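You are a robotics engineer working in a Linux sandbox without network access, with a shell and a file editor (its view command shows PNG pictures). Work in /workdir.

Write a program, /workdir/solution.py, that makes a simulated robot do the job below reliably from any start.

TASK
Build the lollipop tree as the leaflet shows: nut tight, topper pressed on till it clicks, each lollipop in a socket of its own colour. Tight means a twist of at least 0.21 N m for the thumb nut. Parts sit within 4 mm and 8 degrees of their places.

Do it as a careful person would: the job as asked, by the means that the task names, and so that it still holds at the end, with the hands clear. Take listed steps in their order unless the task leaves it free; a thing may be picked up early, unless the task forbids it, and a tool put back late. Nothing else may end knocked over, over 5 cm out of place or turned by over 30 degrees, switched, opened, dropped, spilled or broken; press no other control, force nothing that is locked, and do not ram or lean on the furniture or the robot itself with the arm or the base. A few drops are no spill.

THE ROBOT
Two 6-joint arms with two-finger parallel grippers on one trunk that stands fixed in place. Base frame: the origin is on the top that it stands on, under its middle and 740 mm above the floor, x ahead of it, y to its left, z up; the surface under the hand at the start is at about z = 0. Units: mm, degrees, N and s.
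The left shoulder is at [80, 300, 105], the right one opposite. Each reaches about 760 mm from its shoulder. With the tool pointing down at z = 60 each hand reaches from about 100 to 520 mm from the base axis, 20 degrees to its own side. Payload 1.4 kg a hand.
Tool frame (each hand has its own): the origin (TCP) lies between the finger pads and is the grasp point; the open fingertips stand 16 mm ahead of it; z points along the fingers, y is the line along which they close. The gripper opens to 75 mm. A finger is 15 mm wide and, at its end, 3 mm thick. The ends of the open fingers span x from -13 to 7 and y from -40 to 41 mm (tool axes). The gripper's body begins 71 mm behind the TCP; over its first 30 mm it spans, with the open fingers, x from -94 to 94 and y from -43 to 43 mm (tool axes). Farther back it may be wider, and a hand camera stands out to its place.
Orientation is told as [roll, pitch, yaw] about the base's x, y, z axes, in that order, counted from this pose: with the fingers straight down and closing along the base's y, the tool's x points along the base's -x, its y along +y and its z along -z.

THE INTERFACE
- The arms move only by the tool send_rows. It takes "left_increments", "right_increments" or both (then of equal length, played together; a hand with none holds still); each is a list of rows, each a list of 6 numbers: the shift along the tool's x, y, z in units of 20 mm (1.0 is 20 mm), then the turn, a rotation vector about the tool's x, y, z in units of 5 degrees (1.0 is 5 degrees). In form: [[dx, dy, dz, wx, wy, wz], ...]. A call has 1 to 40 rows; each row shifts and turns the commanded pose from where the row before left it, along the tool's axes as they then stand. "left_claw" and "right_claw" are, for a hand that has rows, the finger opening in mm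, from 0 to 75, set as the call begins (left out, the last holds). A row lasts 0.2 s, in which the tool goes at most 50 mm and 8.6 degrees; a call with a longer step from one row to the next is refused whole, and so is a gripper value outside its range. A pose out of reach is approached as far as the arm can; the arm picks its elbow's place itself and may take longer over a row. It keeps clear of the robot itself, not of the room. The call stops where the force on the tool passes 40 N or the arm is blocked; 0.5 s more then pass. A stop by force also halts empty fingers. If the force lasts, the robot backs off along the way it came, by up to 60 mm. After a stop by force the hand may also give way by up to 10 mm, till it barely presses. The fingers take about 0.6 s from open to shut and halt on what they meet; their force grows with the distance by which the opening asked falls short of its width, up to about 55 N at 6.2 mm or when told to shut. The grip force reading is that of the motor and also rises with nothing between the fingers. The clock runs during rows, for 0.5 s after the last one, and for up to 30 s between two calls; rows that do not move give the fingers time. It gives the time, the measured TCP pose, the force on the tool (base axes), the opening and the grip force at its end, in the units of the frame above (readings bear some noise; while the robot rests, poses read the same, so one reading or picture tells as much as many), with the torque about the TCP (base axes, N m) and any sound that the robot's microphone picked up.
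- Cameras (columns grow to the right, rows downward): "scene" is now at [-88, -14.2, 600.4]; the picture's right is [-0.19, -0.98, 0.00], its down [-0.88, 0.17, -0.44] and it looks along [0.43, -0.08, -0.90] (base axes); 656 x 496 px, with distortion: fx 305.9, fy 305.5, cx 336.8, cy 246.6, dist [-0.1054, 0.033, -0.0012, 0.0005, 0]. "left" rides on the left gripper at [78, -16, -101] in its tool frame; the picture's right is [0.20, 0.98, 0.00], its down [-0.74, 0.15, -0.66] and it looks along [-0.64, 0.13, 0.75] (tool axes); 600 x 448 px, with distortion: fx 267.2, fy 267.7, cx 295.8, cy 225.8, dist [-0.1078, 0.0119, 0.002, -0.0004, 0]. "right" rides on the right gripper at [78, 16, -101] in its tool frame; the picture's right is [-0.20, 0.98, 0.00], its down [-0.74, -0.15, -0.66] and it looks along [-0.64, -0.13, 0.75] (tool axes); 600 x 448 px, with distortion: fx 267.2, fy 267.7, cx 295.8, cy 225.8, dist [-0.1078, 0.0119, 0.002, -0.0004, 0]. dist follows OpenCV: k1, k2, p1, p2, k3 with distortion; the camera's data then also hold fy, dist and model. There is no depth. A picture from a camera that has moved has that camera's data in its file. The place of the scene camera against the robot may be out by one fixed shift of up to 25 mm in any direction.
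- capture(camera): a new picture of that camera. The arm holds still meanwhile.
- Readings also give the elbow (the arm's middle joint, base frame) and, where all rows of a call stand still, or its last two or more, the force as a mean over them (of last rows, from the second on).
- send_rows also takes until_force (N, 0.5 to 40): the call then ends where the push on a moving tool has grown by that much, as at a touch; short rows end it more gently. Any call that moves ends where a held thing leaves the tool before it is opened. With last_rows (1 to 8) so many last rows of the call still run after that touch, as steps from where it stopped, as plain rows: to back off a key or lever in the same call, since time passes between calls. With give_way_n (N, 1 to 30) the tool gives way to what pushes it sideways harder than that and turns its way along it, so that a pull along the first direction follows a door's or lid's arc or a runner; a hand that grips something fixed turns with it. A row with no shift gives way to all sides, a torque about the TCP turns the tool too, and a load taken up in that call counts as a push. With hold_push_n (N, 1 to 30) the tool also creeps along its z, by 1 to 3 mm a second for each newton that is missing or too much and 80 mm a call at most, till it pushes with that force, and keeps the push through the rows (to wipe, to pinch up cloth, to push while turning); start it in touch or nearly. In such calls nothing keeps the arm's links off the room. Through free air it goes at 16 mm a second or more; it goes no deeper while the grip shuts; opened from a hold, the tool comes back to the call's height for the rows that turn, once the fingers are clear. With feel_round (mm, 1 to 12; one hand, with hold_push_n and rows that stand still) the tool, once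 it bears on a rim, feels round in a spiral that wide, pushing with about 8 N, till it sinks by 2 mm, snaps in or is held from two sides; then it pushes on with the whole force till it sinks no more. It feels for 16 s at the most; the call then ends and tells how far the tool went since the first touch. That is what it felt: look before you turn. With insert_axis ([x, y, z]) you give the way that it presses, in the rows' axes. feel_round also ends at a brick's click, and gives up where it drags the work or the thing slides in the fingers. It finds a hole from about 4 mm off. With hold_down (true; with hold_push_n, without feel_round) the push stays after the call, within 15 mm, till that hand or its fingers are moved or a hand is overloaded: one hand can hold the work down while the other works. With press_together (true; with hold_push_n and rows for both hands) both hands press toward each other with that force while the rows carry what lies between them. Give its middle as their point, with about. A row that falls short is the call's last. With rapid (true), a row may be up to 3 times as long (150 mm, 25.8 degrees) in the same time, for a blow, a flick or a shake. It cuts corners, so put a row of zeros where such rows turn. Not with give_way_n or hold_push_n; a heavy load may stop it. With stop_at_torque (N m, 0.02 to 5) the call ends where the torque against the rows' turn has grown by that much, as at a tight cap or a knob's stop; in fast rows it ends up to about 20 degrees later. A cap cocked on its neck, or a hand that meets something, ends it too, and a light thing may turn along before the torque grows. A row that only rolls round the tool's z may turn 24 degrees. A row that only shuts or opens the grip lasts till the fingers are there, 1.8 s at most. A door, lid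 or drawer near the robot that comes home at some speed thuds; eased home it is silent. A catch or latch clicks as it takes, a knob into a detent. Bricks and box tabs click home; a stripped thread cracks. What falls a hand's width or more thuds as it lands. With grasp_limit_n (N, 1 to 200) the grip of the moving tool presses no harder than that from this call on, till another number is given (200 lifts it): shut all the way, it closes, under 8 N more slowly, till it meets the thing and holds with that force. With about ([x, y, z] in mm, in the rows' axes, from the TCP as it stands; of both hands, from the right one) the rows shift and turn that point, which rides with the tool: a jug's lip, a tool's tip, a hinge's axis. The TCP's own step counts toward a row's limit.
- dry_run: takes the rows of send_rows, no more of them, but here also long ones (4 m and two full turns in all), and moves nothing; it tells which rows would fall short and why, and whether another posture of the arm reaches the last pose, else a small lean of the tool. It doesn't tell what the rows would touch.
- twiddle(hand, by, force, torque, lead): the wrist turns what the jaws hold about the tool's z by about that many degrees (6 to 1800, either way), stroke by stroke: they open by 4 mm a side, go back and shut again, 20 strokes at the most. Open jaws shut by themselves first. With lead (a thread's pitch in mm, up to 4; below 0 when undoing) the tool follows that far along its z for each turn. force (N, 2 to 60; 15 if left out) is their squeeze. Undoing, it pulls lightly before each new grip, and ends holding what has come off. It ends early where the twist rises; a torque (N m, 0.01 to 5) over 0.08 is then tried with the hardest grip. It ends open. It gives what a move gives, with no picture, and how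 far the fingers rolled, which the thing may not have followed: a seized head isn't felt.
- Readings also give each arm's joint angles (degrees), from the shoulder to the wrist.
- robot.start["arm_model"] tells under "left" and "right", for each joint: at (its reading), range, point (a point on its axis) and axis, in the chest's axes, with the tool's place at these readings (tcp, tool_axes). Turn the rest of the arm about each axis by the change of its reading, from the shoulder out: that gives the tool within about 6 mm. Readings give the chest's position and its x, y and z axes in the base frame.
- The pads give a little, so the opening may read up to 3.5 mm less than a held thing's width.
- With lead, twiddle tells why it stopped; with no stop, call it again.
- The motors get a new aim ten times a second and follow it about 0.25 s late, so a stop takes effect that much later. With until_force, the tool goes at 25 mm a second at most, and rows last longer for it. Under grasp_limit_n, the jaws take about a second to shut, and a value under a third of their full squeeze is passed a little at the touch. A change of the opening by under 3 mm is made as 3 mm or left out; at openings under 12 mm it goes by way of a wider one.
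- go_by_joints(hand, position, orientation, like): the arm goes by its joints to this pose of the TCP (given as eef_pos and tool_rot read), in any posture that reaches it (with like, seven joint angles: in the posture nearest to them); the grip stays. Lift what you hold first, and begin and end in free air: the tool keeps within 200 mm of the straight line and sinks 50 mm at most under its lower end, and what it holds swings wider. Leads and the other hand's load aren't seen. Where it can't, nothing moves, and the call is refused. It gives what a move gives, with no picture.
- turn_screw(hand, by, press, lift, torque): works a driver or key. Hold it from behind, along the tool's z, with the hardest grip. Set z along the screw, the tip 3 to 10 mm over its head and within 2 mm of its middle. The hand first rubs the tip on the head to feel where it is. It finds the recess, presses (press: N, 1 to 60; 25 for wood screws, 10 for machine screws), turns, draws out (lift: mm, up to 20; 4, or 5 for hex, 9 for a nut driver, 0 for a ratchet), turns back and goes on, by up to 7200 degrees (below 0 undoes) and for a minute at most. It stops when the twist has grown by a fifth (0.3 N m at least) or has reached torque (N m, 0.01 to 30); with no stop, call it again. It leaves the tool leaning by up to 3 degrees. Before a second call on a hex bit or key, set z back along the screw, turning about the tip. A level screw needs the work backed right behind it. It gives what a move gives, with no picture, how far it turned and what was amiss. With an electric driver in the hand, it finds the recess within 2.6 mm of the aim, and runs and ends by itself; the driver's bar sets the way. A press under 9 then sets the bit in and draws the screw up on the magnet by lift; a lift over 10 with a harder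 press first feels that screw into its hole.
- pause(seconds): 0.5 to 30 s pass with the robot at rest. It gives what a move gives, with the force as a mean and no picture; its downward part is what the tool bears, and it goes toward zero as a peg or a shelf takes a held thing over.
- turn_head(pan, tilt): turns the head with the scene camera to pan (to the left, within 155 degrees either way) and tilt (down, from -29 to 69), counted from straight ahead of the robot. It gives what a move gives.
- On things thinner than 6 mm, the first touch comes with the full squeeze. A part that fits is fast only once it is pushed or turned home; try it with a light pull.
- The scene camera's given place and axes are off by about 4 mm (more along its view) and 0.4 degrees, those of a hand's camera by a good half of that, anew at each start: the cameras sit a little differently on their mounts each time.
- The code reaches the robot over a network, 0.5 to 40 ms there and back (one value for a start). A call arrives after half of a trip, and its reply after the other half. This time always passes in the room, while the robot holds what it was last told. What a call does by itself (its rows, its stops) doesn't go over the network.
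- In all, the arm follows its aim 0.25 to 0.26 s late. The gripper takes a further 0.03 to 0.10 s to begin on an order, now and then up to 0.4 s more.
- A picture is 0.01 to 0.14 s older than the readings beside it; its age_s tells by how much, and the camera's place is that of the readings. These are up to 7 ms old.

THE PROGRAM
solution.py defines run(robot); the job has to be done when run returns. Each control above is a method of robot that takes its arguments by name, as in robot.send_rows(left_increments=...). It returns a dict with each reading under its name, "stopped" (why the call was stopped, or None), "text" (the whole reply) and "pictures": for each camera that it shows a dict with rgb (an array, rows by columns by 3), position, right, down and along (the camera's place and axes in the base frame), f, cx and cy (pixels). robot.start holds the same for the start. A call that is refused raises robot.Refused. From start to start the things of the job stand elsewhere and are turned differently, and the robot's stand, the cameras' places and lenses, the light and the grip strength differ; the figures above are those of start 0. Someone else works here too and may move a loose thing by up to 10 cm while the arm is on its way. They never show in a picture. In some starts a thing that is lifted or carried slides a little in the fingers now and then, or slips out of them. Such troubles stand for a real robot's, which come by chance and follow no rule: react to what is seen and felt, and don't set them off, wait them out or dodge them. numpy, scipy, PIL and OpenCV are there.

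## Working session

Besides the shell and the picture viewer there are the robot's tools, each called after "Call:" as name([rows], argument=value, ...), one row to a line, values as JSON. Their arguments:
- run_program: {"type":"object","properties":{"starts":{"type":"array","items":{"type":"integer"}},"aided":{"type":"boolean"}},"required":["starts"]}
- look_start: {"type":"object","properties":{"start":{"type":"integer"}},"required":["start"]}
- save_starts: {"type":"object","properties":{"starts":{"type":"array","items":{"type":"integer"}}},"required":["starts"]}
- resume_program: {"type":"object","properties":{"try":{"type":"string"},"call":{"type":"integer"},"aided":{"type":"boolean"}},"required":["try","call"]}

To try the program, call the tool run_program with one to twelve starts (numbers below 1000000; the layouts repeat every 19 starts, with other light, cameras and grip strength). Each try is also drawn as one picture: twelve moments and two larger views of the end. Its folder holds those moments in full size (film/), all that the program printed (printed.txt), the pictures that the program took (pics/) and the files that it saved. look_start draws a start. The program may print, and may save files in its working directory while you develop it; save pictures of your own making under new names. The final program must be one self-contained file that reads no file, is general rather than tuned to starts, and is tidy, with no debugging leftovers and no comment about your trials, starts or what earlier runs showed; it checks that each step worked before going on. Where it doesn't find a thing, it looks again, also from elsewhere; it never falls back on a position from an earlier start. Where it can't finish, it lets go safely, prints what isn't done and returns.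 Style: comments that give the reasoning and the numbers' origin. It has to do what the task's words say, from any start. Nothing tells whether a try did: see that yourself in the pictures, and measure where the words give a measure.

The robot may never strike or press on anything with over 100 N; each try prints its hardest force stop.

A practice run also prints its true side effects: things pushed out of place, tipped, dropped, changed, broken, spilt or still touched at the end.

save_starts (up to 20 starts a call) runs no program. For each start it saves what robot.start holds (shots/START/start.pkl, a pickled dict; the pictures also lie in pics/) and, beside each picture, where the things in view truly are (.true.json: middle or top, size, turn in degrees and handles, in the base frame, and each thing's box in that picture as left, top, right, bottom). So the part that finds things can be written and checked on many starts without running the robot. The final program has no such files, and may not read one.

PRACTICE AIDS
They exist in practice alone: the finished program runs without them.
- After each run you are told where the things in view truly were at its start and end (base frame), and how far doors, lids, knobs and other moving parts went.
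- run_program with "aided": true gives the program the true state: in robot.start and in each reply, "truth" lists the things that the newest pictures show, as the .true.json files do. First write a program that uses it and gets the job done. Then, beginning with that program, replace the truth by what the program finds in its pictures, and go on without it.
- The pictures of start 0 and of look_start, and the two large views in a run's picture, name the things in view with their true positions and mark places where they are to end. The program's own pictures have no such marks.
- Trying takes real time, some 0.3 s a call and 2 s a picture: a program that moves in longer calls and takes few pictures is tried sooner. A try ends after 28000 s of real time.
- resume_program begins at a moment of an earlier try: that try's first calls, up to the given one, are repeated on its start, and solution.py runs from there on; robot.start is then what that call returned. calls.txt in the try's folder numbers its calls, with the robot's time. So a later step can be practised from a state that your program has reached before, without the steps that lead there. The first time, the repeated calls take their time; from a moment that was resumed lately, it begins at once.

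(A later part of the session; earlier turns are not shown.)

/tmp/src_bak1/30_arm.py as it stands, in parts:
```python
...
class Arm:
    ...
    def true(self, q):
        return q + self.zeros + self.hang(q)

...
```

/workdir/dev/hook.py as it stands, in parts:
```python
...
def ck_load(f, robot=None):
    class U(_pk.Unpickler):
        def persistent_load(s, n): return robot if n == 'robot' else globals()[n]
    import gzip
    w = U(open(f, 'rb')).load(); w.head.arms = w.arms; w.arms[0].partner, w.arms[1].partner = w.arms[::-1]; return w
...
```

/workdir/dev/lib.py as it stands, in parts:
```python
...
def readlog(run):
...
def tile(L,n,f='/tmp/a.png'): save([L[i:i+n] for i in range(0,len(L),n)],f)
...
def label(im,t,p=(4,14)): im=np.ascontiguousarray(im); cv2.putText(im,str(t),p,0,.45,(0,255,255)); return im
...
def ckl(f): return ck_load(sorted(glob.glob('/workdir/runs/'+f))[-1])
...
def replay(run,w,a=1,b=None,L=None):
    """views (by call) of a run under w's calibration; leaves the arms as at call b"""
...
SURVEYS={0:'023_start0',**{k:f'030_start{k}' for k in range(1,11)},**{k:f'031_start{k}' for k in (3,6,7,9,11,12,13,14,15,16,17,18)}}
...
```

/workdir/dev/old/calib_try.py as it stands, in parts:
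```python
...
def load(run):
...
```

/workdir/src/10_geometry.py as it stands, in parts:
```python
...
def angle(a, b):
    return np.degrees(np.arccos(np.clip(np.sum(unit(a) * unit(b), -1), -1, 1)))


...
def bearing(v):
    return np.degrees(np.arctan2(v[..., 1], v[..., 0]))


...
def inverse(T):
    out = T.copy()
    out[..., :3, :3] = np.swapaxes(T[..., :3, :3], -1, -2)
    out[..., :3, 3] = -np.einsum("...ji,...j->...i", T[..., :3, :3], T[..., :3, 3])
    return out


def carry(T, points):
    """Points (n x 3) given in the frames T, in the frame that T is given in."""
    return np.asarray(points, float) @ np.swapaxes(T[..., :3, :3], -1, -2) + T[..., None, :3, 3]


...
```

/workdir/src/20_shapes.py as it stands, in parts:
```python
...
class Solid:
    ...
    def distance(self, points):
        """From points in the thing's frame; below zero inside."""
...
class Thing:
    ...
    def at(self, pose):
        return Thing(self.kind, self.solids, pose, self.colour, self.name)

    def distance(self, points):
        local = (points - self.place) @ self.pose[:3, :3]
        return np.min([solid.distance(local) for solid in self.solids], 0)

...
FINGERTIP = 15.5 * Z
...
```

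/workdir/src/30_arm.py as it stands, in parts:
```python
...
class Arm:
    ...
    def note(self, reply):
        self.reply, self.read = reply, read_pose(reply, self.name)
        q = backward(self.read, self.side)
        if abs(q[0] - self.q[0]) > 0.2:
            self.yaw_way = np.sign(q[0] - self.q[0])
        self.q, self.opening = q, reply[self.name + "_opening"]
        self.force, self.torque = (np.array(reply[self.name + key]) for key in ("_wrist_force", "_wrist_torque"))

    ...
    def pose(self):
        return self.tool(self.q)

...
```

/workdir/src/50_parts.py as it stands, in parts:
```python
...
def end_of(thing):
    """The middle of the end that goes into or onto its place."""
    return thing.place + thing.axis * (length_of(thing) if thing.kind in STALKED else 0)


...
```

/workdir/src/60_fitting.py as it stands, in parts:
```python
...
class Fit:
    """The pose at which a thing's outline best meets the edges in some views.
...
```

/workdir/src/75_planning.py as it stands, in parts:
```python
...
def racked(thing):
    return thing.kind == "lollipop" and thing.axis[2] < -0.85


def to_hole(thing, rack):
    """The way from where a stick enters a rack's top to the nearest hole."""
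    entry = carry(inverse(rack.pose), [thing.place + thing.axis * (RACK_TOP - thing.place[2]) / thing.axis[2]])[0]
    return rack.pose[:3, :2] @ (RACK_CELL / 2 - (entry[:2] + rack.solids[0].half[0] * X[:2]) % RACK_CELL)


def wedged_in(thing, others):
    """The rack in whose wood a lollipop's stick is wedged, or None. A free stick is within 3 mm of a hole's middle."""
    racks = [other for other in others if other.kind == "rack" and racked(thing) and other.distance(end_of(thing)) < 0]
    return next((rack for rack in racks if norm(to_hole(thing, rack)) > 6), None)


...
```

View /tmp/a.png

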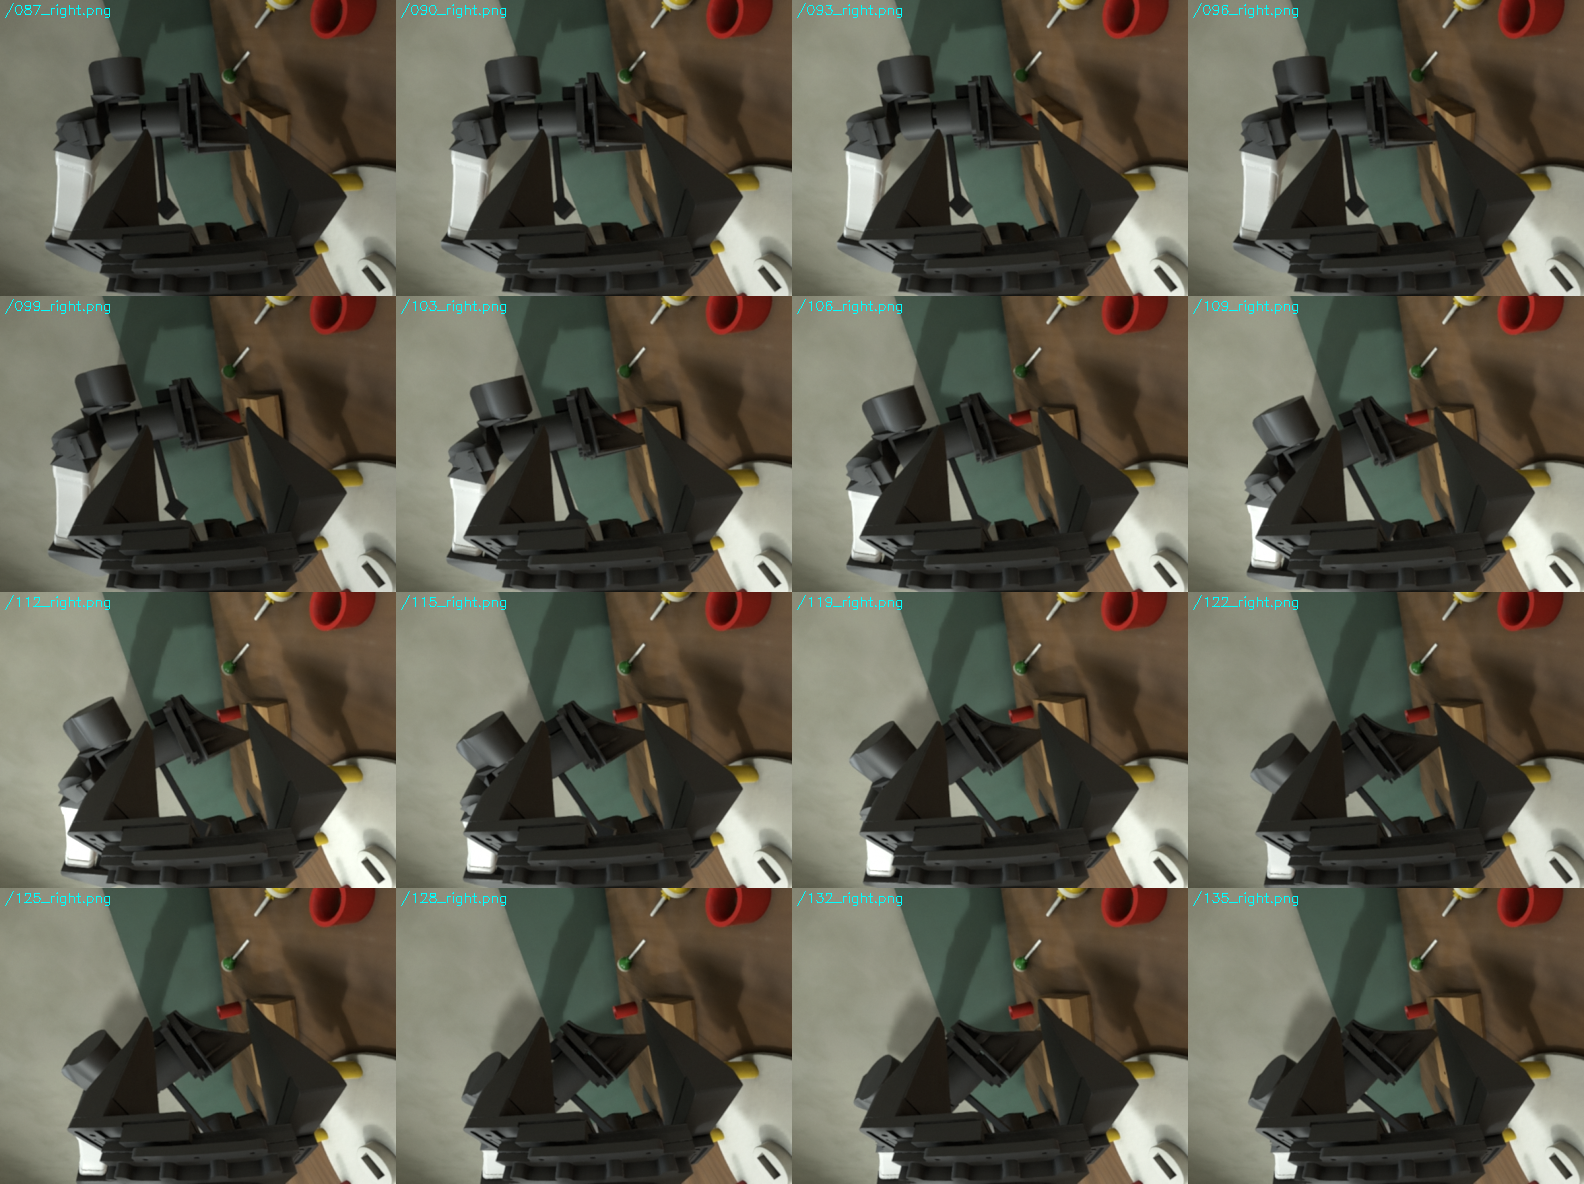

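```bash
cd /workdir; python - <<'EOF'
exec(open('/workdir/dev/lib.py').read())
fs=sorted(glob.glob('/workdir/runs/051_start0/pics/*left.png'))
fs=[fs[i] for i in (1,3,4,6,8,10,12,14,15,16,17,18) if i<len(fs)]
tile([label(cv2.resize(cv2.imread(f)[100:400,120:460,::-1],None,fx=1.1,fy=1.1,interpolation=cv2.INTER_CUBIC),f[29:]) for f in fs],4)
EOF
```

```text
(no output)
```

View /tmp/a.png

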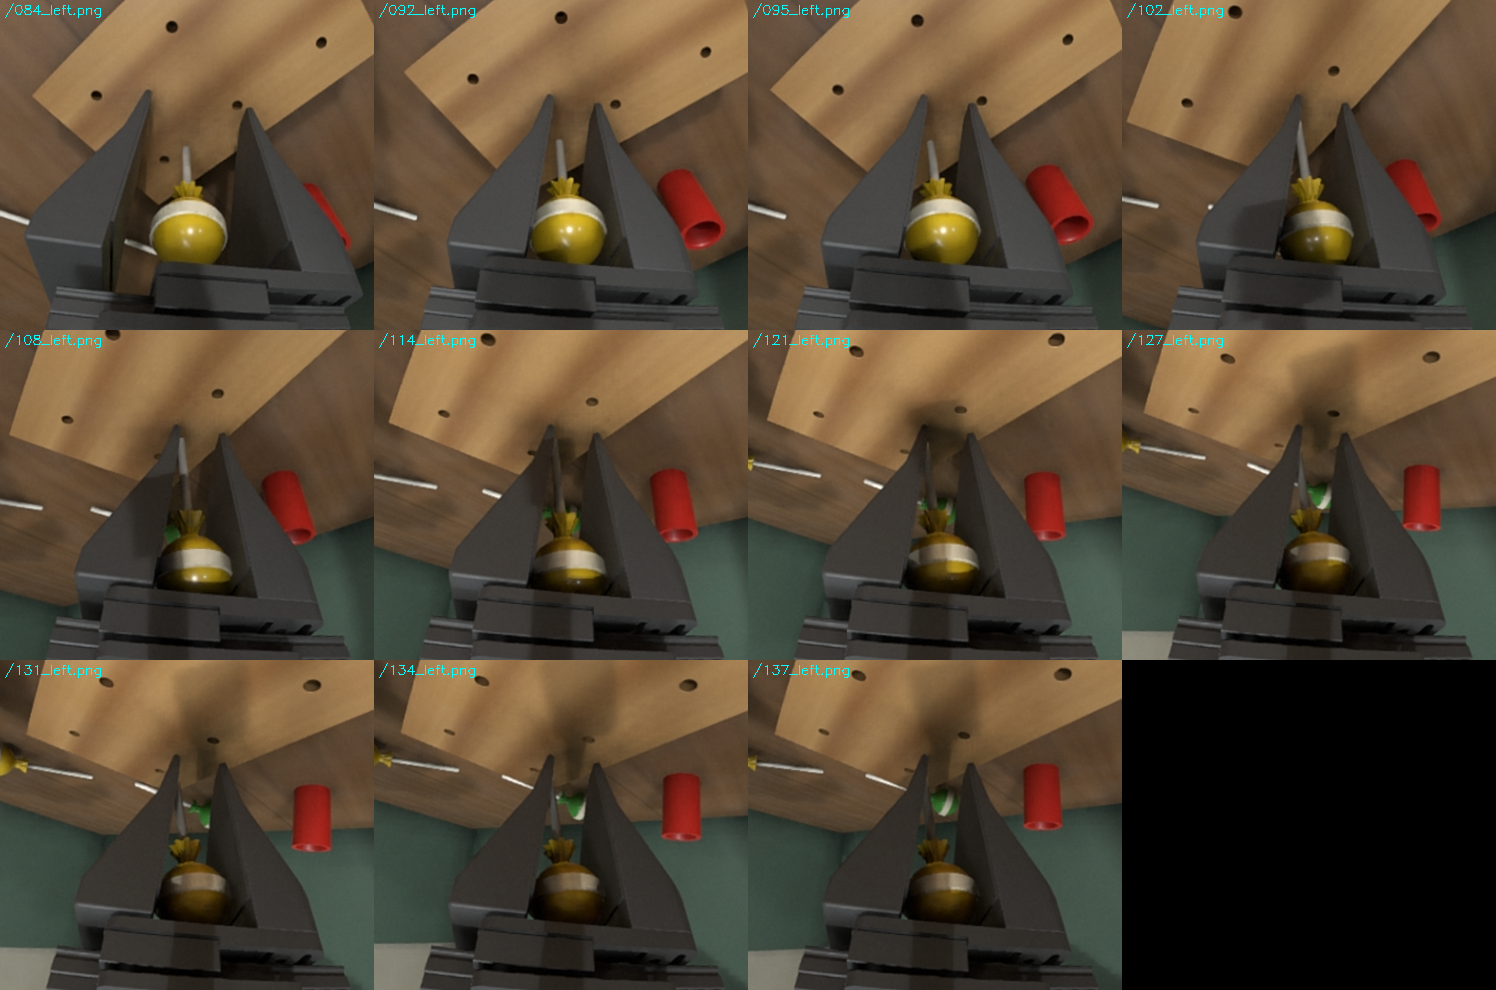

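```bash
cd /workdir; python - <<'EOF'
exec(open('/workdir/dev/lib.py').read())
w=ckl('023_start0/ck_60_survey.pkl')
t=[t for t in w.things if wedged_in(t,w.things)][0]; r=wedged_in(t,w.things)
L=readlog('049_start0')
a=w.arms[0]
for i,(n,kw,rep) in enumerate(L):
    if n=='send_rows' and 'left_increments' in kw:
        a.note(rep); print(i, kw.get('left_claw'), carry(inverse(a.pose),[t.place])[0], a.pose[:3,0], carry(inverse(r.pose)@a.pose,[FINGERTIP+Y*a.opening/2,FINGERTIP-Y*a.opening/2]).ravel())
for k in range(1,19):
    w2=ck_load(sorted(glob.glob(f'/workdir/runs/{SURVEYS[k]}/ck_*_survey.pkl'))[0])
    for t2 in w2.things:
        if racked(t2):
            rk=min((x for x in w2.things if x.kind=='rack'),key=lambda x:x.distance(end_of(t2)))
            print(k,t2.name,t2.place,t2.axis,to_hole(t2,rk))
EOF
```

```text
1 75.0 [271.21  22.5  168.03] [-0.44  0.   -0.9 ] [ 18.97  37.66 394.05  13.67 -37.14 392.78]
2 None [ 0.93  4.57 40.66] [ 0.07 -0.98 -0.17] [  5.99  23.41 112.26  80.32  23.27 102.29]
4 None [-11.76  15.09 -28.99] [ 0.07 -0.98 -0.17] [ 7.16 22.77 40.59 81.53 22.59 30.89]
5 None [-12.38  14.31 -39.16] [ 0.07 -0.98 -0.17] [ 4.55 23.8  30.96 78.82 23.86 20.5 ]
9 66.0 [-12.19  14.51 -40.64] [ 0.07 -0.98 -0.17] [ 8.64 24.65 29.05 73.93 24.71 19.41]
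12 58.0 [-12.37  17.49 -40.71] [ 0.07 -0.98 -0.17] [15.66 24.52 27.9  72.96 24.46 19.53]
15 50.0 [-11.54  20.24 -39.47] [ 0.07 -0.98 -0.18] [22.49 25.27 28.26 72.39 25.39 21.16]
18 44.0 [-12.09  23.13 -40.33] [ 0.07 -0.98 -0.18] [27.99 24.8  26.52 71.93 24.92 20.1 ]
21 38.0 [-11.97  26.28 -39.92] [ 0.07 -0.98 -0.18] [34.44 24.85 26.05 72.46 24.99 20.69]
24 33.0 [-12.22  28.21 -39.2 ] [ 0.07 -0.98 -0.17] [39.02 24.4  26.11 72.3  24.55 21.54]
27 28.0 [-12.59  29.95 -39.  ] [ 0.07 -0.98 -0.17] [43.16 23.71 25.66 71.39 23.78 21.73]
30 24.0 [-12.74  31.41 -38.37] [ 0.07 -0.98 -0.17] [46.82 23.45 25.82 71.2  23.5  22.51]
33 20.0 [-12.8   35.74 -36.7 ] [ 0.08 -0.98 -0.16] [53.98 22.87 27.18 76.05 22.97 24.76]
36 16.0 [-10.08  32.68 -37.15] [ 0.07 -0.98 -0.18] [50.02 26.42 27.2  71.74 26.47 24.41]
39 60.0 [-10.1   31.87 -36.96] [ 0.08 -0.98 -0.18] [30.47 26.22 29.91 89.36 26.57 22.12]
42 None [ 4.44 19.39 37.62] [ 0.07 -0.98 -0.18] [ 28.5   26.95 107.    87.23  27.41  98.1 ]
45 None [271.47  20.02 168.37] [-0.44 -0.   -0.9 ] [ 19.56  32.92 394.39  15.71 -26.35 393.53]
13 yellow lollipop [325.61 482.95  84.73] [-0.03  0.02 -1.  ] [1.33 0.07 0.  ]
15 yellow lollipop [293.91 480.98  84.23] [-0.05 -0.12 -0.99] [ 0.44  2.06 -0.  ]
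```

```bash
cd /workdir; python - <<'EOF'
import json,glob
for k in (0,13,15,19,32,34):
    S=set()
    for f in glob.glob(f'shots/{k}/**/*.true.json',recursive=True):
        d=json.load(open(f)); d=d if isinstance(d,list) else d.get('things',d)
        for t in d:
            if 'lollipop' in t['name'] and t['centre'][2]>20: S.add(json.dumps({a:b for a,b in t.items() if a!='box'}))
    print(k,S)
EOF
python - <<'EOF'
exec(open('/workdir/dev/lib.py').read())
for run in ('031_start13','031_start15','023_start0'):
    S={}
    for n,kw,r in readlog(run)[:200]:
        for t in r.get('truth') or []:
            if 'lollipop' in t['name'] and 45<t['centre'][2]<60: k=(tuple(t['centre']),t.get('tilt'),t.get('yaw')); S[k]=S.get(k,0)+1
    print(run,S)
EOF
```

```text
0 {'{"name": "yellow lollipop", "centre": [348.0, 326.0, 51.0], "size": [27.0, 27.0, 90.0], "yaw": 108.0, "tilt": 0, "foot_top_z": [6.0, 97.0]}'}
13 {'{"name": "yellow lollipop", "centre": [324.0, 480.0, 51.0], "size": [27.0, 27.0, 90.0], "yaw": -90.0, "tilt": 3, "foot_top_z": [5.0, 97.0]}'}
15 {'{"name": "yellow lollipop", "centre": [289.0, 483.0, 51.0], "size": [27.0, 27.0, 90.0], "yaw": 75.0, "tilt": 5, "foot_top_z": [5.0, 98.0]}'}
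19 set()
32 set()
34 set()
031_start13 {((324.0, 480.0, 51.0), 3, -90.0): 160}
031_start15 {((289.0, 483.0, 51.0), 5, 75.0): 113}
023_start0 {((348.0, 326.0, 51.0), 0, 108.0): 74, ((347.0, 327.0, 52.0), 1, 110.0): 2, ((348.0, 327.0, 52.0), 1, 110.0): 1, ((347.0, 328.0, 53.0), 1, 114.0): 2, ((346.0, 329.0, 54.0), 1, 126.0): 2, ((349.0, 331.0, 56.0), 3, 131.0): 2, ((345.0, 332.0, 57.0), 5, 153.0): 1, ((347.0, 333.0, 56.0), 5, 131.0): 2, ((345.0, 332.0, 56.0), 4, 153.0): 1, ((346.0, 332.0, 55.0), 3, 130.0): 2, ((344.0, 331.0, 56.0), 2, 153.0): 1, ((346.0, 331.0, 54.0), 2, 130.0): 2, ((345.0, 331.0, 57.0), 2, 153.0): 1, ((345.0, 329.0, 54.0), 0, 130.0): 2, ((353.0, 329.0, 59.0), 4, 130.0): 1, ((345.0, 328.0, 55.0), 2, 130.0): 2, ((352.0, 326.0, 56.0), 2, 129.0): 1, ((347.0, 328.0, 55.0), 3, 129.0): 2, ((353.0, 330.0, 53.0), 2, 130.0): 2, ((352.0, 331.0, 51.0), 2, 139.0): 1, ((352.0, 331.0, 51.0), 2, 140.0): 1, ((352.0, 331.0, 51.0), 2, 133.0): 1}
```

```bash
cd /workdir; ls runs/051_start0/film; python - <<'EOF'
exec(open('/workdir/dev/lib.py').read())
w=ckl('023_start0/ck_60_survey.pkl')
t=[t for t in w.things if wedged_in(t,w.things)][0]; r=wedged_in(t,w.things)
L=readlog('051_start0')
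V=replay('051_start0',w,1,None,L)
R=r.at(r.pose)
for i,v in V.items():
    if v.owner.name!='left': continue
    f=Fit(R,[v],(8,8,4,4,4,8),(16,8,4,2),[t.at(t.pose)][:0]); R=R.at(f.pose)
    tr=[u for u in L[i][2].get('truth') or [] if u['name']==t.name and u['centre'][2]>30]
    print(i,round(f.quality,2),R.place,round(bearing(R.pose[:3,0]),1),round(angle(R.axis,Z),1),'corner z',carry(R.pose,[(35,27,0)])[0,2].round(1), tr and (tr[0]['centre'],tr[0]['tilt'],tr[0]['foot_top_z']))
EOF
```

```text
00_103s.png
01_110s.png
02_110s.png
03_116s.png
04_124s.png
05_124s.png
06_130s.png
07_130s.png
08_138s.png
09_146s.png
10_146s.png
11_149s.png
3 0.76 [309.57 299.17   0.76] 5.5 0.4 corner z 0.9 ([348.0, 326.0, 51.0], 0, [6.0, 97.0])
6 0.81 [309.45 299.69   0.8 ] 5.6 0.3 corner z 0.9 ([348.0, 326.0, 51.0], 0, [6.0, 97.0])
10 0.79 [311.04 301.64  -1.57] 5.6 0.7 corner z -1.1 ([347.0, 326.0, 51.0], 0, [6.0, 97.0])
13 0.82 [309.93 308.84  -1.06] -1.8 0.5 corner z -0.7 ([349.0, 330.0, 52.0], 1, [6.0, 98.0])
16 0.83 [311.02 307.97   1.2 ] 3.5 0.5 corner z 1.5 ([348.0, 333.0, 53.0], 2, [7.0, 99.0])
19 0.94 [318.9  294.4    4.93] 18.3 5.2 corner z 2.9 ([345.0, 331.0, 56.0], 5, [10.0, 103.0])
22 0.94 [307.87 285.28   4.77] 19.5 4.7 corner z 3.3 ([332.0, 323.0, 59.0], 5, [12.0, 105.0])
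25 0.98 [302.08 286.54   3.64] 20.0 3.0 corner z 3.0 ([327.0, 323.0, 61.0], 3, [15.0, 107.0])
28 0.98 [303.11 286.43   1.69] 19.0 1.9 corner z 1.0 ([327.0, 320.0, 61.0], 4, [14.0, 107.0])
31 0.98 [306.01 285.31   1.36] 18.8 0.8 corner z 1.8 ([328.0, 317.0, 62.0], 7, [15.0, 109.0])
34 0.98 [309.07 279.88   1.18] 17.9 0.3 corner z 1.2 ([329.0, 310.0, 62.0], 13, [14.0, 110.0])
37 0.93 [316.32 275.91   2.06] 17.5 1.2 corner z 2.7 ([333.0, 304.0, 63.0], 18, [15.0, 111.0])
40 0.93 [308.24 273.13  -0.98] 18.9 0.4 corner z -0.9 ([324.0, 301.0, 61.0], 21, [13.0, 109.0])
43 0.91 [309.39 271.4    1.35] 19.7 0.9 corner z 1.9 ([323.0, 300.0, 63.0], 22, [15.0, 111.0])
46 0.94 [309.34 269.41  -2.61] 18.6 0.6 corner z -2.6 ([323.0, 294.0, 61.0], 29, [14.0, 108.0])
49 0.96 [316.39 270.64   1.8 ] 18.9 2.6 corner z 3.1 ([329.0, 294.0, 65.0], 31, [18.0, 111.0])
52 0.93 [315.36 277.94   3.63] 19.3 4.4 corner z 5.8 ([329.0, 299.0, 68.0], 32, [21.0, 114.0])
55 0.96 [306.41 282.26   7.27] 18.9 6.7 corner z 11.0 ([321.0, 302.0, 73.0], 30, [27.0, 119.0])
```

```bash
cd /workdir; cp -r src dev/old/src_051; grep -n "def laid_flat" -A22 src/65_finding.py; grep -n "def refit" -A16 src/65_finding.py; grep -n "def belief" -A14 src/65_finding.py; grep -n "def fit_stalk(" -A40 src/65_finding.py; grep -n "def rests" -A10 src/65_finding.py
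```

```text
112:def laid_flat(thing):
113-    """The pose in which a thing would rest on the table, with its place and heading as they are."""
114-    if thing.kind in RINGS and abs(thing.axis[2]) < 0.7:
115-        return shift([*thing.place[:2], width_of(thing) / 2]) @ turn(2, bearing(thing.axis)) @ turn(1, 90)
116-    if thing.kind not in STALKED:
117-        return shift(thing.place * [1, 1, 0]) @ turn(2, bearing(thing.pose[:3, 0]))
118-    # It lies on the band round its ball, which stands 0.5 mm proud, and on its other end.
119-    last, height = thing.solids[-1], thing.solids[0].skin + 0.5
120-    dip = np.degrees(np.arcsin((height - last.radius - last.flare) / length_of(thing)))
121-    return shift([*thing.place[:2], height]) @ turn(2, bearing(thing.axis)) @ turn(1, 90 + dip)
122-
123-
124-def rests(thing):
125-    flat = laid_flat(thing)
126-    return abs(flat[2, 3] - thing.place[2]) < 4 and angle(flat[:3, 2], thing.axis) < 5
127-
128-
129-def borne(thing, others):
130-    """Whether the table or another thing bears it. Parts of larger things may pass for one that hangs in the air."""
131-    if rests(thing) or (thing.kind in STALKED and abs(thing.place[2] - width_of(thing) / 2) < 4):
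132-        return True
133-    balls, bearers = load_balls(thing), [other for other in others if other.kind not in ("leaflet", "wall")]
134-    return Obstacles(bearers).gap(balls[None, :, :3], balls[:, 3])[0] < 4
256:def refit(thing, views, others, reaches=(5, 2.5, 1.2)):
257-    """Fits a thing from near its pose, held to the table if it rests on that."""
258-    if not rests(thing):
259-        fit = Fit(thing, views, (4, 4, 2, 3, 3, 5), reaches, others)
260-        if not rests(thing.at(fit.pose)):
261-            return fit
262-        thing = thing.at(fit.pose)
263-    return Fit(thing.at(laid_flat(thing)), views, RESTING, reaches, others)
264-
265-
266-def belief(thing, fit):
267-    """From 0 to 1. A ball alone doesn't make a lollipop, nor a white disc a tier."""
268-    if fit.count.sum() < 12:
269-        return 0.0
270-    if thing.kind in STALKED:
271-        # The white band takes a fifth of the ball's outline. A few points alone match many things.
272-        shown = min(1, fit.count[0] / 20) * min(1, fit.count[-1] / 12)
266:def belief(thing, fit):
267-    """From 0 to 1. A ball alone doesn't make a lollipop, nor a white disc a tier."""
268-    if fit.count.sum() < 12:
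269-        return 0.0
270-    if thing.kind in STALKED:
271-        # The white band takes a fifth of the ball's outline. A few points alone match many things.
272-        shown = min(1, fit.count[0] / 20) * min(1, fit.count[-1] / 12)
273-        return np.sqrt(min(1, fit.share[0] / 0.8) * fit.share[-1] * shown)
274-    if "tier" in thing.kind:
275-        return np.average(fit.share[2:], weights=fit.count[2:] + 1e-3)
276-    return fit.quality
277-
278-
279-def turn_by_hole(tier, views):
280-    """The large tier's sockets repeat every 90 degrees; the dark slot in its hub tells which turn is the true one."""
226:def fit_stalk(thing, views, others, grip=0 * Y):
227-    """How sure, and in what pose, the views show a lollipop or the topper whose ball is known to a few millimetres.
228-
229-    On the tree a white stalk shows against white, lighter or darker. So the ball is placed by its
230-    colour, and the stalk is then swung about it till both its sides lie on edges. The band is too
231-    coarse to measure by, but keeps the stalk off the edges of other things. What the views leave
232-    open stays as it was known; in a hand, the stalk hardly swings toward the line of the grip.
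233-    """
234-    loose = 3 if len(views) > 1 else 1.5  # one view tells the ball's distance badly
235-    fit = Fit(Thing("ball", thing.solids[:1], thing.pose), views, (loose, loose, loose, 1, 1, 1), (6, 2.5, 1.2), others)
236-    thing, known, best_band = thing.at(shift(fit.pose[:3, 3] - thing.place) @ thing.pose), thing.axis, 0
237-    for step, n, width in ((2.0, 40, 1.2), (0.8, 12, 1.2), (0.2, 9, 0.6)):  # degrees, steps to either side, mm
238-        turns = step * (np.indices((2 * n + 1,) * 2).reshape(2, -1).T - n) @ np.array(square_to(thing.axis))
239-        directions, sides, points = Rotation.from_rotvec(turns, degrees=True).apply(thing.axis), 0, 0
240-        for view in views:
241-            flat = np.cross(unit(thing.place - view.eye), np.r_[[thing.axis], directions])
242-            swings = angle(flat[0], flat[1:]) * np.sign(directions @ flat[0])
243-            tried = np.linspace(swings.min(), swings.max(), 6 * n + 1)
244-            scores, count = side_scores(thing, view, others, tried, width)
245-            sides, points = sides + np.interp(swings, tried, ndimage.maximum_filter1d(scores, 3 if step > 1 else 1)), points + count
246-        bands = band_scores(thing, views, others, directions)
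247-        best_band = max(best_band, bands.max())
248-        evidence = sides + 60 * np.minimum(bands - best_band + 0.04, 0)  # counted in points of the stalk
249-        scores = (evidence - 0.8 * np.log1p((angle(directions, known) / 2) ** 2)
250-                  - np.log1p(((directions - known) @ grip / 0.04) ** 2))
251-        weights = np.maximum(scores - scores.max() + 0.5, 0) * (angle(directions, directions[scores.argmax()]) < 2)
252-        thing.pose = frame(thing.place, weights @ directions, thing.pose[:3, 0])
253-    return min(fit.quality / 0.7, 1.3 * evidence[scores.argmax()] / max(points, 12)), thing.pose
254-
255-
256-def refit(thing, views, others, reaches=(5, 2.5, 1.2)):
257-    """Fits a thing from near its pose, held to the table if it rests on that."""
258-    if not rests(thing):
259-        fit = Fit(thing, views, (4, 4, 2, 3, 3, 5), reaches, others)
260-        if not rests(thing.at(fit.pose)):
261-            return fit
262-        thing = thing.at(fit.pose)
263-    return Fit(thing.at(laid_flat(thing)), views, RESTING, reaches, others)
264-
265-
266-def belief(thing, fit):
124:def rests(thing):
125-    flat = laid_flat(thing)
126-    return abs(flat[2, 3] - thing.place[2]) < 4 and angle(flat[:3, 2], thing.axis) < 5
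127-
128-
129-def borne(thing, others):
130-    """Whether the table or another thing bears it. Parts of larger things may pass for one that hangs in the air."""
131-    if rests(thing) or (thing.kind in STALKED and abs(thing.place[2] - width_of(thing) / 2) < 4):
132-        return True
133-    balls, bearers = load_balls(thing), [other for other in others if other.kind not in ("leaflet", "wall")]
134-    return Obstacles(bearers).gap(balls[None, :, :3], balls[:, 3])[0] < 4
```

```bash
cd /workdir; sed -n 1,215p src/65_finding.py
```

```text
# ----------------------------------------------------------------------------------------------
# Finding things
# ----------------------------------------------------------------------------------------------

CELL = 4.0
# Cells over all that the arms can reach, and somewhat more.
GRID = np.stack(np.meshgrid(np.arange(-200, 900, CELL), np.arange(-1000, 1000, CELL), [0.0], indexing="ij"), -1)[:, :, 0]

# How far a first guess may be out (see Fit), for a thing that rests on the table and for any other.
RESTING, LOOSE = (6, 6, 0.3, 0.2, 0.2, 6), (6, 6, 6, 6, 6, 6)


def table_colour(view):
    """The median colour of the table's wood in a view."""
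    rgb = view.rgb[::6, ::6][view.free[::6, ::6] > 0]
    wood = rgb[(likeness(tint(rgb), "wood") > 0.5) & (rgb[:, 0] > 45)]
    return np.median(wood if len(wood) > 50 else rgb, 0)


def stands_out(rgb, tints, colour, table):
    """From 0 to 1, how much pixels look like this colour rather than like the table."""
    if colour == "white":  # twice the wood's blue in the same light, and a third more in a shadow
        return likeness(tints, colour) * np.clip(np.log((rgb[..., 2] + 6) / (table[2] + 6)) / 0.25 - 1, 0, 1)
    if colour == "pine":  # yellower than the table by 0.2, and lighter
        yellower = np.clip((tints[1] - tint(table)[1]) / 0.1 - 0.4, 0, 1)
        return yellower * (tints[0] > 0.15) * (tints[1] < 0.75) * np.clip(rgb[..., 1] / table[1] * 3 - 2.2, 0, 1)
    return likeness(tints, colour)


def from_above(views, colours, z):
    """For each colour a map of the cells at this height: the share of the views that show it there."""
    points, weights = (GRID + Z * z).astype(np.float32), np.full(GRID.shape[:2], 0.02, np.float32)
    maps = np.zeros((len(colours),) + GRID.shape[:2], np.float32)
    for view in views:
        rays = points - view.eye.astype(np.float32)
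        pixels = view.lens.pixels(rays @ view.pose[:3, :3].astype(np.float32))
        shown = sample(view.free, pixels, False) > 0
        weight = unit(rays[shown])[:, 2] ** 2  # a flat view is easily blocked
        rgb = sample(view.rgb, pixels[shown]).astype(np.float32)
        tints, table = tint(rgb), table_colour(view)
        weights[shown] += weight
        for colour, share in zip(colours, maps):
            share[shown] += weight * stands_out(rgb, tints, colour, table)
    return maps / weights


def stencil(half, radius, yaw=0.0, rim=12.0):
    """A filter that answers 1 to a rounded rectangle with nothing of its colour in a rim round it."""
    n = int((norm(half) + radius + rim) / CELL) + 1
    cells = np.stack(np.meshgrid(*[np.arange(-n, n + 1) * CELL] * 2, [0.0], indexing="ij"), -1)[:, :, 0]
    out = Solid(turn(2, yaw), (*half, 1e4), radius, 0, None).distance(cells)
    inside, round_it = out < 0, (out > CELL) & (out < CELL + rim)
    return (inside / inside.sum() - round_it / round_it.sum()).astype(np.float32)


def best_place(shares, half, radius=0.0, yaws=(0,), rim=12.0, allowed=True):
    """The score and pose at which a map looks most like a rounded rectangle."""
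    best = (-1.0, None)
    for yaw in yaws:
        scores = cv2.filter2D(shares, -1, stencil(half, radius, yaw, rim), borderType=cv2.BORDER_CONSTANT) * allowed
        cell = np.unravel_index(scores.argmax(), scores.shape)
        if scores[cell] > best[0]:
            best = (scores[cell], shift(GRID[cell]) @ turn(2, yaw))
    return best


def nearest_views(views, point, most=6):
    shown = [view for view in views if view.sees(point)]
    return sorted(shown, key=lambda view: -view.scale(point) * np.sqrt(max(unit(view.eye - point)[2], 0)))[:most]


def turn_by_sockets(tier, views, most):
    """The tier turned about its axis, by so many degrees at most, till its sockets' colours match the pictures."""
    yaws = np.arange(-most, most, 2.0)
    scores = np.zeros(len(yaws))
    for socket, view in product(tier.solids[2:], views):
        middles = carry(tier.pose @ turn(2, yaws), [socket.pose[:3, 3]])[:, 0]
        scores += likeness(tint(view.colours(middles)), socket.colour)
    return tier.at(tier.pose @ turn(2, yaws[ndimage.gaussian_filter1d(scores, 2, mode="wrap").argmax()]))


def sphere_of_directions(n):
    k = np.arange(n) + 0.5
    z = 1 - 2 * k / n
    return heading(k * 137.508) * np.sqrt(1 - z * z)[:, None] + Z * z[:, None]


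DIRECTIONS = sphere_of_directions(7000)  # 2.4 degrees apart: 3 mm at a stick's end


def stick_scores(thing, views, directions):
    """How well a white stick (or the topper's stem and foot) shows along each direction from the ball."""
    last = thing.solids[-1]
    along = np.linspace(26, length_of(thing) - 4, 8)
    scores = np.zeros(len(directions))
    for view in views:
        size = 2 * int((last.radius + 4) * view.scale(thing.place)) + 3
        blue = np.log(view.rgb[..., 2].astype(np.float32) + 6)
        ridge = cv2.morphologyEx(blue, cv2.MORPH_TOPHAT, np.ones((size, size), np.uint8))
        white = np.clip(ridge / 0.5, 0, 1) * likeness(tint(view.rgb), "white") * view.free
        points = thing.place + directions[:, None] * along[:, None]
        # Seen end on, a stick would be no more than the ball's own band or glint.
        clear = norm(np.cross(points - thing.place, unit(thing.place - view.eye))) > thing.solids[0].skin + 2
        scores += (sample(white.astype(np.float32), view.pixels(points)) * clear).mean(1)
        if thing.kind == "lollipop":
            scores += 0.3 * likeness(tint(view.colours(thing.place + 20 * directions)), thing.colour)
    return scores / len(views)


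def laid_flat(thing):
    """The pose in which a thing would rest on the table, with its place and heading as they are."""
    if thing.kind in RINGS and abs(thing.axis[2]) < 0.7:
        return shift([*thing.place[:2], width_of(thing) / 2]) @ turn(2, bearing(thing.axis)) @ turn(1, 90)
    if thing.kind not in STALKED:
        return shift(thing.place * [1, 1, 0]) @ turn(2, bearing(thing.pose[:3, 0]))
    # It lies on the band round its ball, which stands 0.5 mm proud, and on its other end.
    last, height = thing.solids[-1], thing.solids[0].skin + 0.5
    dip = np.degrees(np.arcsin((height - last.radius - last.flare) / length_of(thing)))
    return shift([*thing.place[:2], height]) @ turn(2, bearing(thing.axis)) @ turn(1, 90 + dip)


def rests(thing):
    flat = laid_flat(thing)
    return abs(flat[2, 3] - thing.place[2]) < 4 and angle(flat[:3, 2], thing.axis) < 5


def borne(thing, others):
    """Whether the table or another thing bears it. Parts of larger things may pass for one that hangs in the air."""
    if rests(thing) or (thing.kind in STALKED and abs(thing.place[2] - width_of(thing) / 2) < 4):
        return True
    balls, bearers = load_balls(thing), [other for other in others if other.kind not in ("leaflet", "wall")]
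    return Obstacles(bearers).gap(balls[None, :, :3], balls[:, 3])[0] < 4


def surest(found):
    return max(found, key=lambda one: one[0])


def fits_by_halves(thing, views, others):
    """Beliefs and poses from three starts along the stalk: the white band halves the ball, and either half may pass for it."""
    starts = thing.pose @ shift(np.outer((0, -0.7, 0.7), thing.solids[0].skin * Z))
    fits = [refit(thing.at(start), views, others, (3.5, 1.5)) for start in starts]
    return [(belief(thing, fit), fit.pose) for fit in fits]


def fit_stalked(thing, views, others):
    """How sure, and in what pose, the views show a lollipop or the topper whose ball's place is roughly known."""
    radius = thing.solids[0].skin
    low = thing.place[2] < radius + 7
    alone = Thing("ball", thing.solids[:1], shift([*thing.place[:2], radius + 0.5]) if low else thing.pose)
    fit = Fit(alone, views, (6, 6, 1 if low else 12, 1, 1, 1), (6, 2), others)
    if fit.quality < 0.1:
        return 0.0, fit.pose
    thing = thing.at(fit.pose)
    tip = thing.place[2] + DIRECTIONS[:, 2] * length_of(thing) - thing.solids[-1].extent[0] * (thing.place[2] < 40)
    possible = (tip > -4) & (tip < thing.place[2] + 40)  # not through the table, nor steeply up
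    axis = DIRECTIONS[possible][(stick_scores(thing, views, DIRECTIONS[possible]) + 0.05 * (tip[possible] < 3)).argmax()]
    found = fits_by_halves(thing.at(frame(thing.place, axis, square_to(axis)[0])), views, others)
    if thing.place[2] > 45 and surest(found)[0] < 0.6:  # on a white tier, only its band tells where the stalk is
        axis = DIRECTIONS[band_scores(thing, views, others, DIRECTIONS).argmax()]
        found += [fit_stalk(thing.at(frame(thing.place, way * axis, square_to(axis)[0])), views[:4], others) for way in (-1, 1)]
    return surest([(sure - 0.4 * (not borne(thing.at(pose), others)), pose) for sure, pose in found])


def fit_ring(thing, middle, views, others):
    """The same for a sleeve or the nut whose middle is roughly known: standing, or else lying or leaning any way."""
    def posed(axis):
        return thing.at(frame(middle - axis * HEIGHTS[thing.kind] / 2, axis, square_to(axis)[0]))

    def fit_from(axis, views):
        if middle[2] < max(25, HEIGHTS[thing.kind]) and axis[2] in (0, 1):
            return refit(thing.at(laid_flat(posed(axis))), views, others, (8, 3, 1.2))
        return refit(thing.at(Fit(posed(axis), views, (6, 6, 10, 20, 20, 20), (9, 5), others).pose), views, others, (3, 1.2))

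    def judged(fit):
        return belief(thing, fit) - 0.4 * (not borne(thing.at(fit.pose), others)), fit.pose

    upright = judged(fit_from(Z, views))
    if upright[0] > 0.7:
        return upright
    axes = [*heading(np.arange(0, 180, 30)), *unit(heading(np.arange(0, 360, 60)) + Z)]
    best = max([fit_from(axis, views[:3]) for axis in axes], key=lambda fit: fit.quality)
    sure, pose = judged(refit(thing.at(best.pose), views, others))
    return surest([upright, (sure - 0.15, pose)])  # with all that freedom, a shape fits something more easily


def band_scores(thing, views, others, directions):
    """From 0 to 1, how well the white band round the ball lies square to each direction."""
    radius, sums, total = thing.solids[0].skin, 0, 20.0
    for view in views:
        normals = DIRECTIONS[::6][DIRECTIONS[::6] @ unit(view.eye - thing.place) > 0.3]
        points = thing.place + radius * normals
        shown = view.sees(points) & ~hidden(points, view, others)
        pale = 1 - likeness(tint(view.colours(points[shown])), thing.colour)
        band = np.clip((0.21 - np.abs(directions @ normals[shown].T)) / 0.1 + 0.5, 0, 1)  # it is 0.42 radii wide
        sums, total = sums + band @ pale, total + band.sum(1)
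    return sums / total


def side_scores(thing, view, others, swings, width):
    """How well the stalk shows if it is swung about the line of sight by each of these angles, and at how many points.

    It is even along its length and has edges, of any kind, on both sides; they are read this far to
    either side. Its upper end may lie up to 2 mm beside the ball's middle, which isn't known better.
    """
    along = np.linspace(thing.solids[0].skin + 3, length_of(thing) - 1, 24)[:, None]
    distances = np.array([solid.distance(Z * along + 30 * X) for solid in thing.solids[1:]])
    radius, white = 30 - distances.min(0)[:, None], np.array([solid.colour == "white" for solid in thing.solids[1:]])[distances.argmin(0)]
    shown, sight = ~hidden(thing.place + thing.axis * along, view, others), unit(thing.place - view.eye)
    axes = Rotation.from_rotvec(sight * swings[:, None], degrees=True).apply(thing.axis)[:, None]
    across, beside = unit(np.cross(sight, axes)), np.arange(-2, 3.0)[:, None]
    middles = thing.place + axes * along + across * (1 - along / length_of(thing)) * beside[..., None, None]
    sides = [np.clip(norm(np.log((view.colours(middles + side * across * (radius - width)) + 6)
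```

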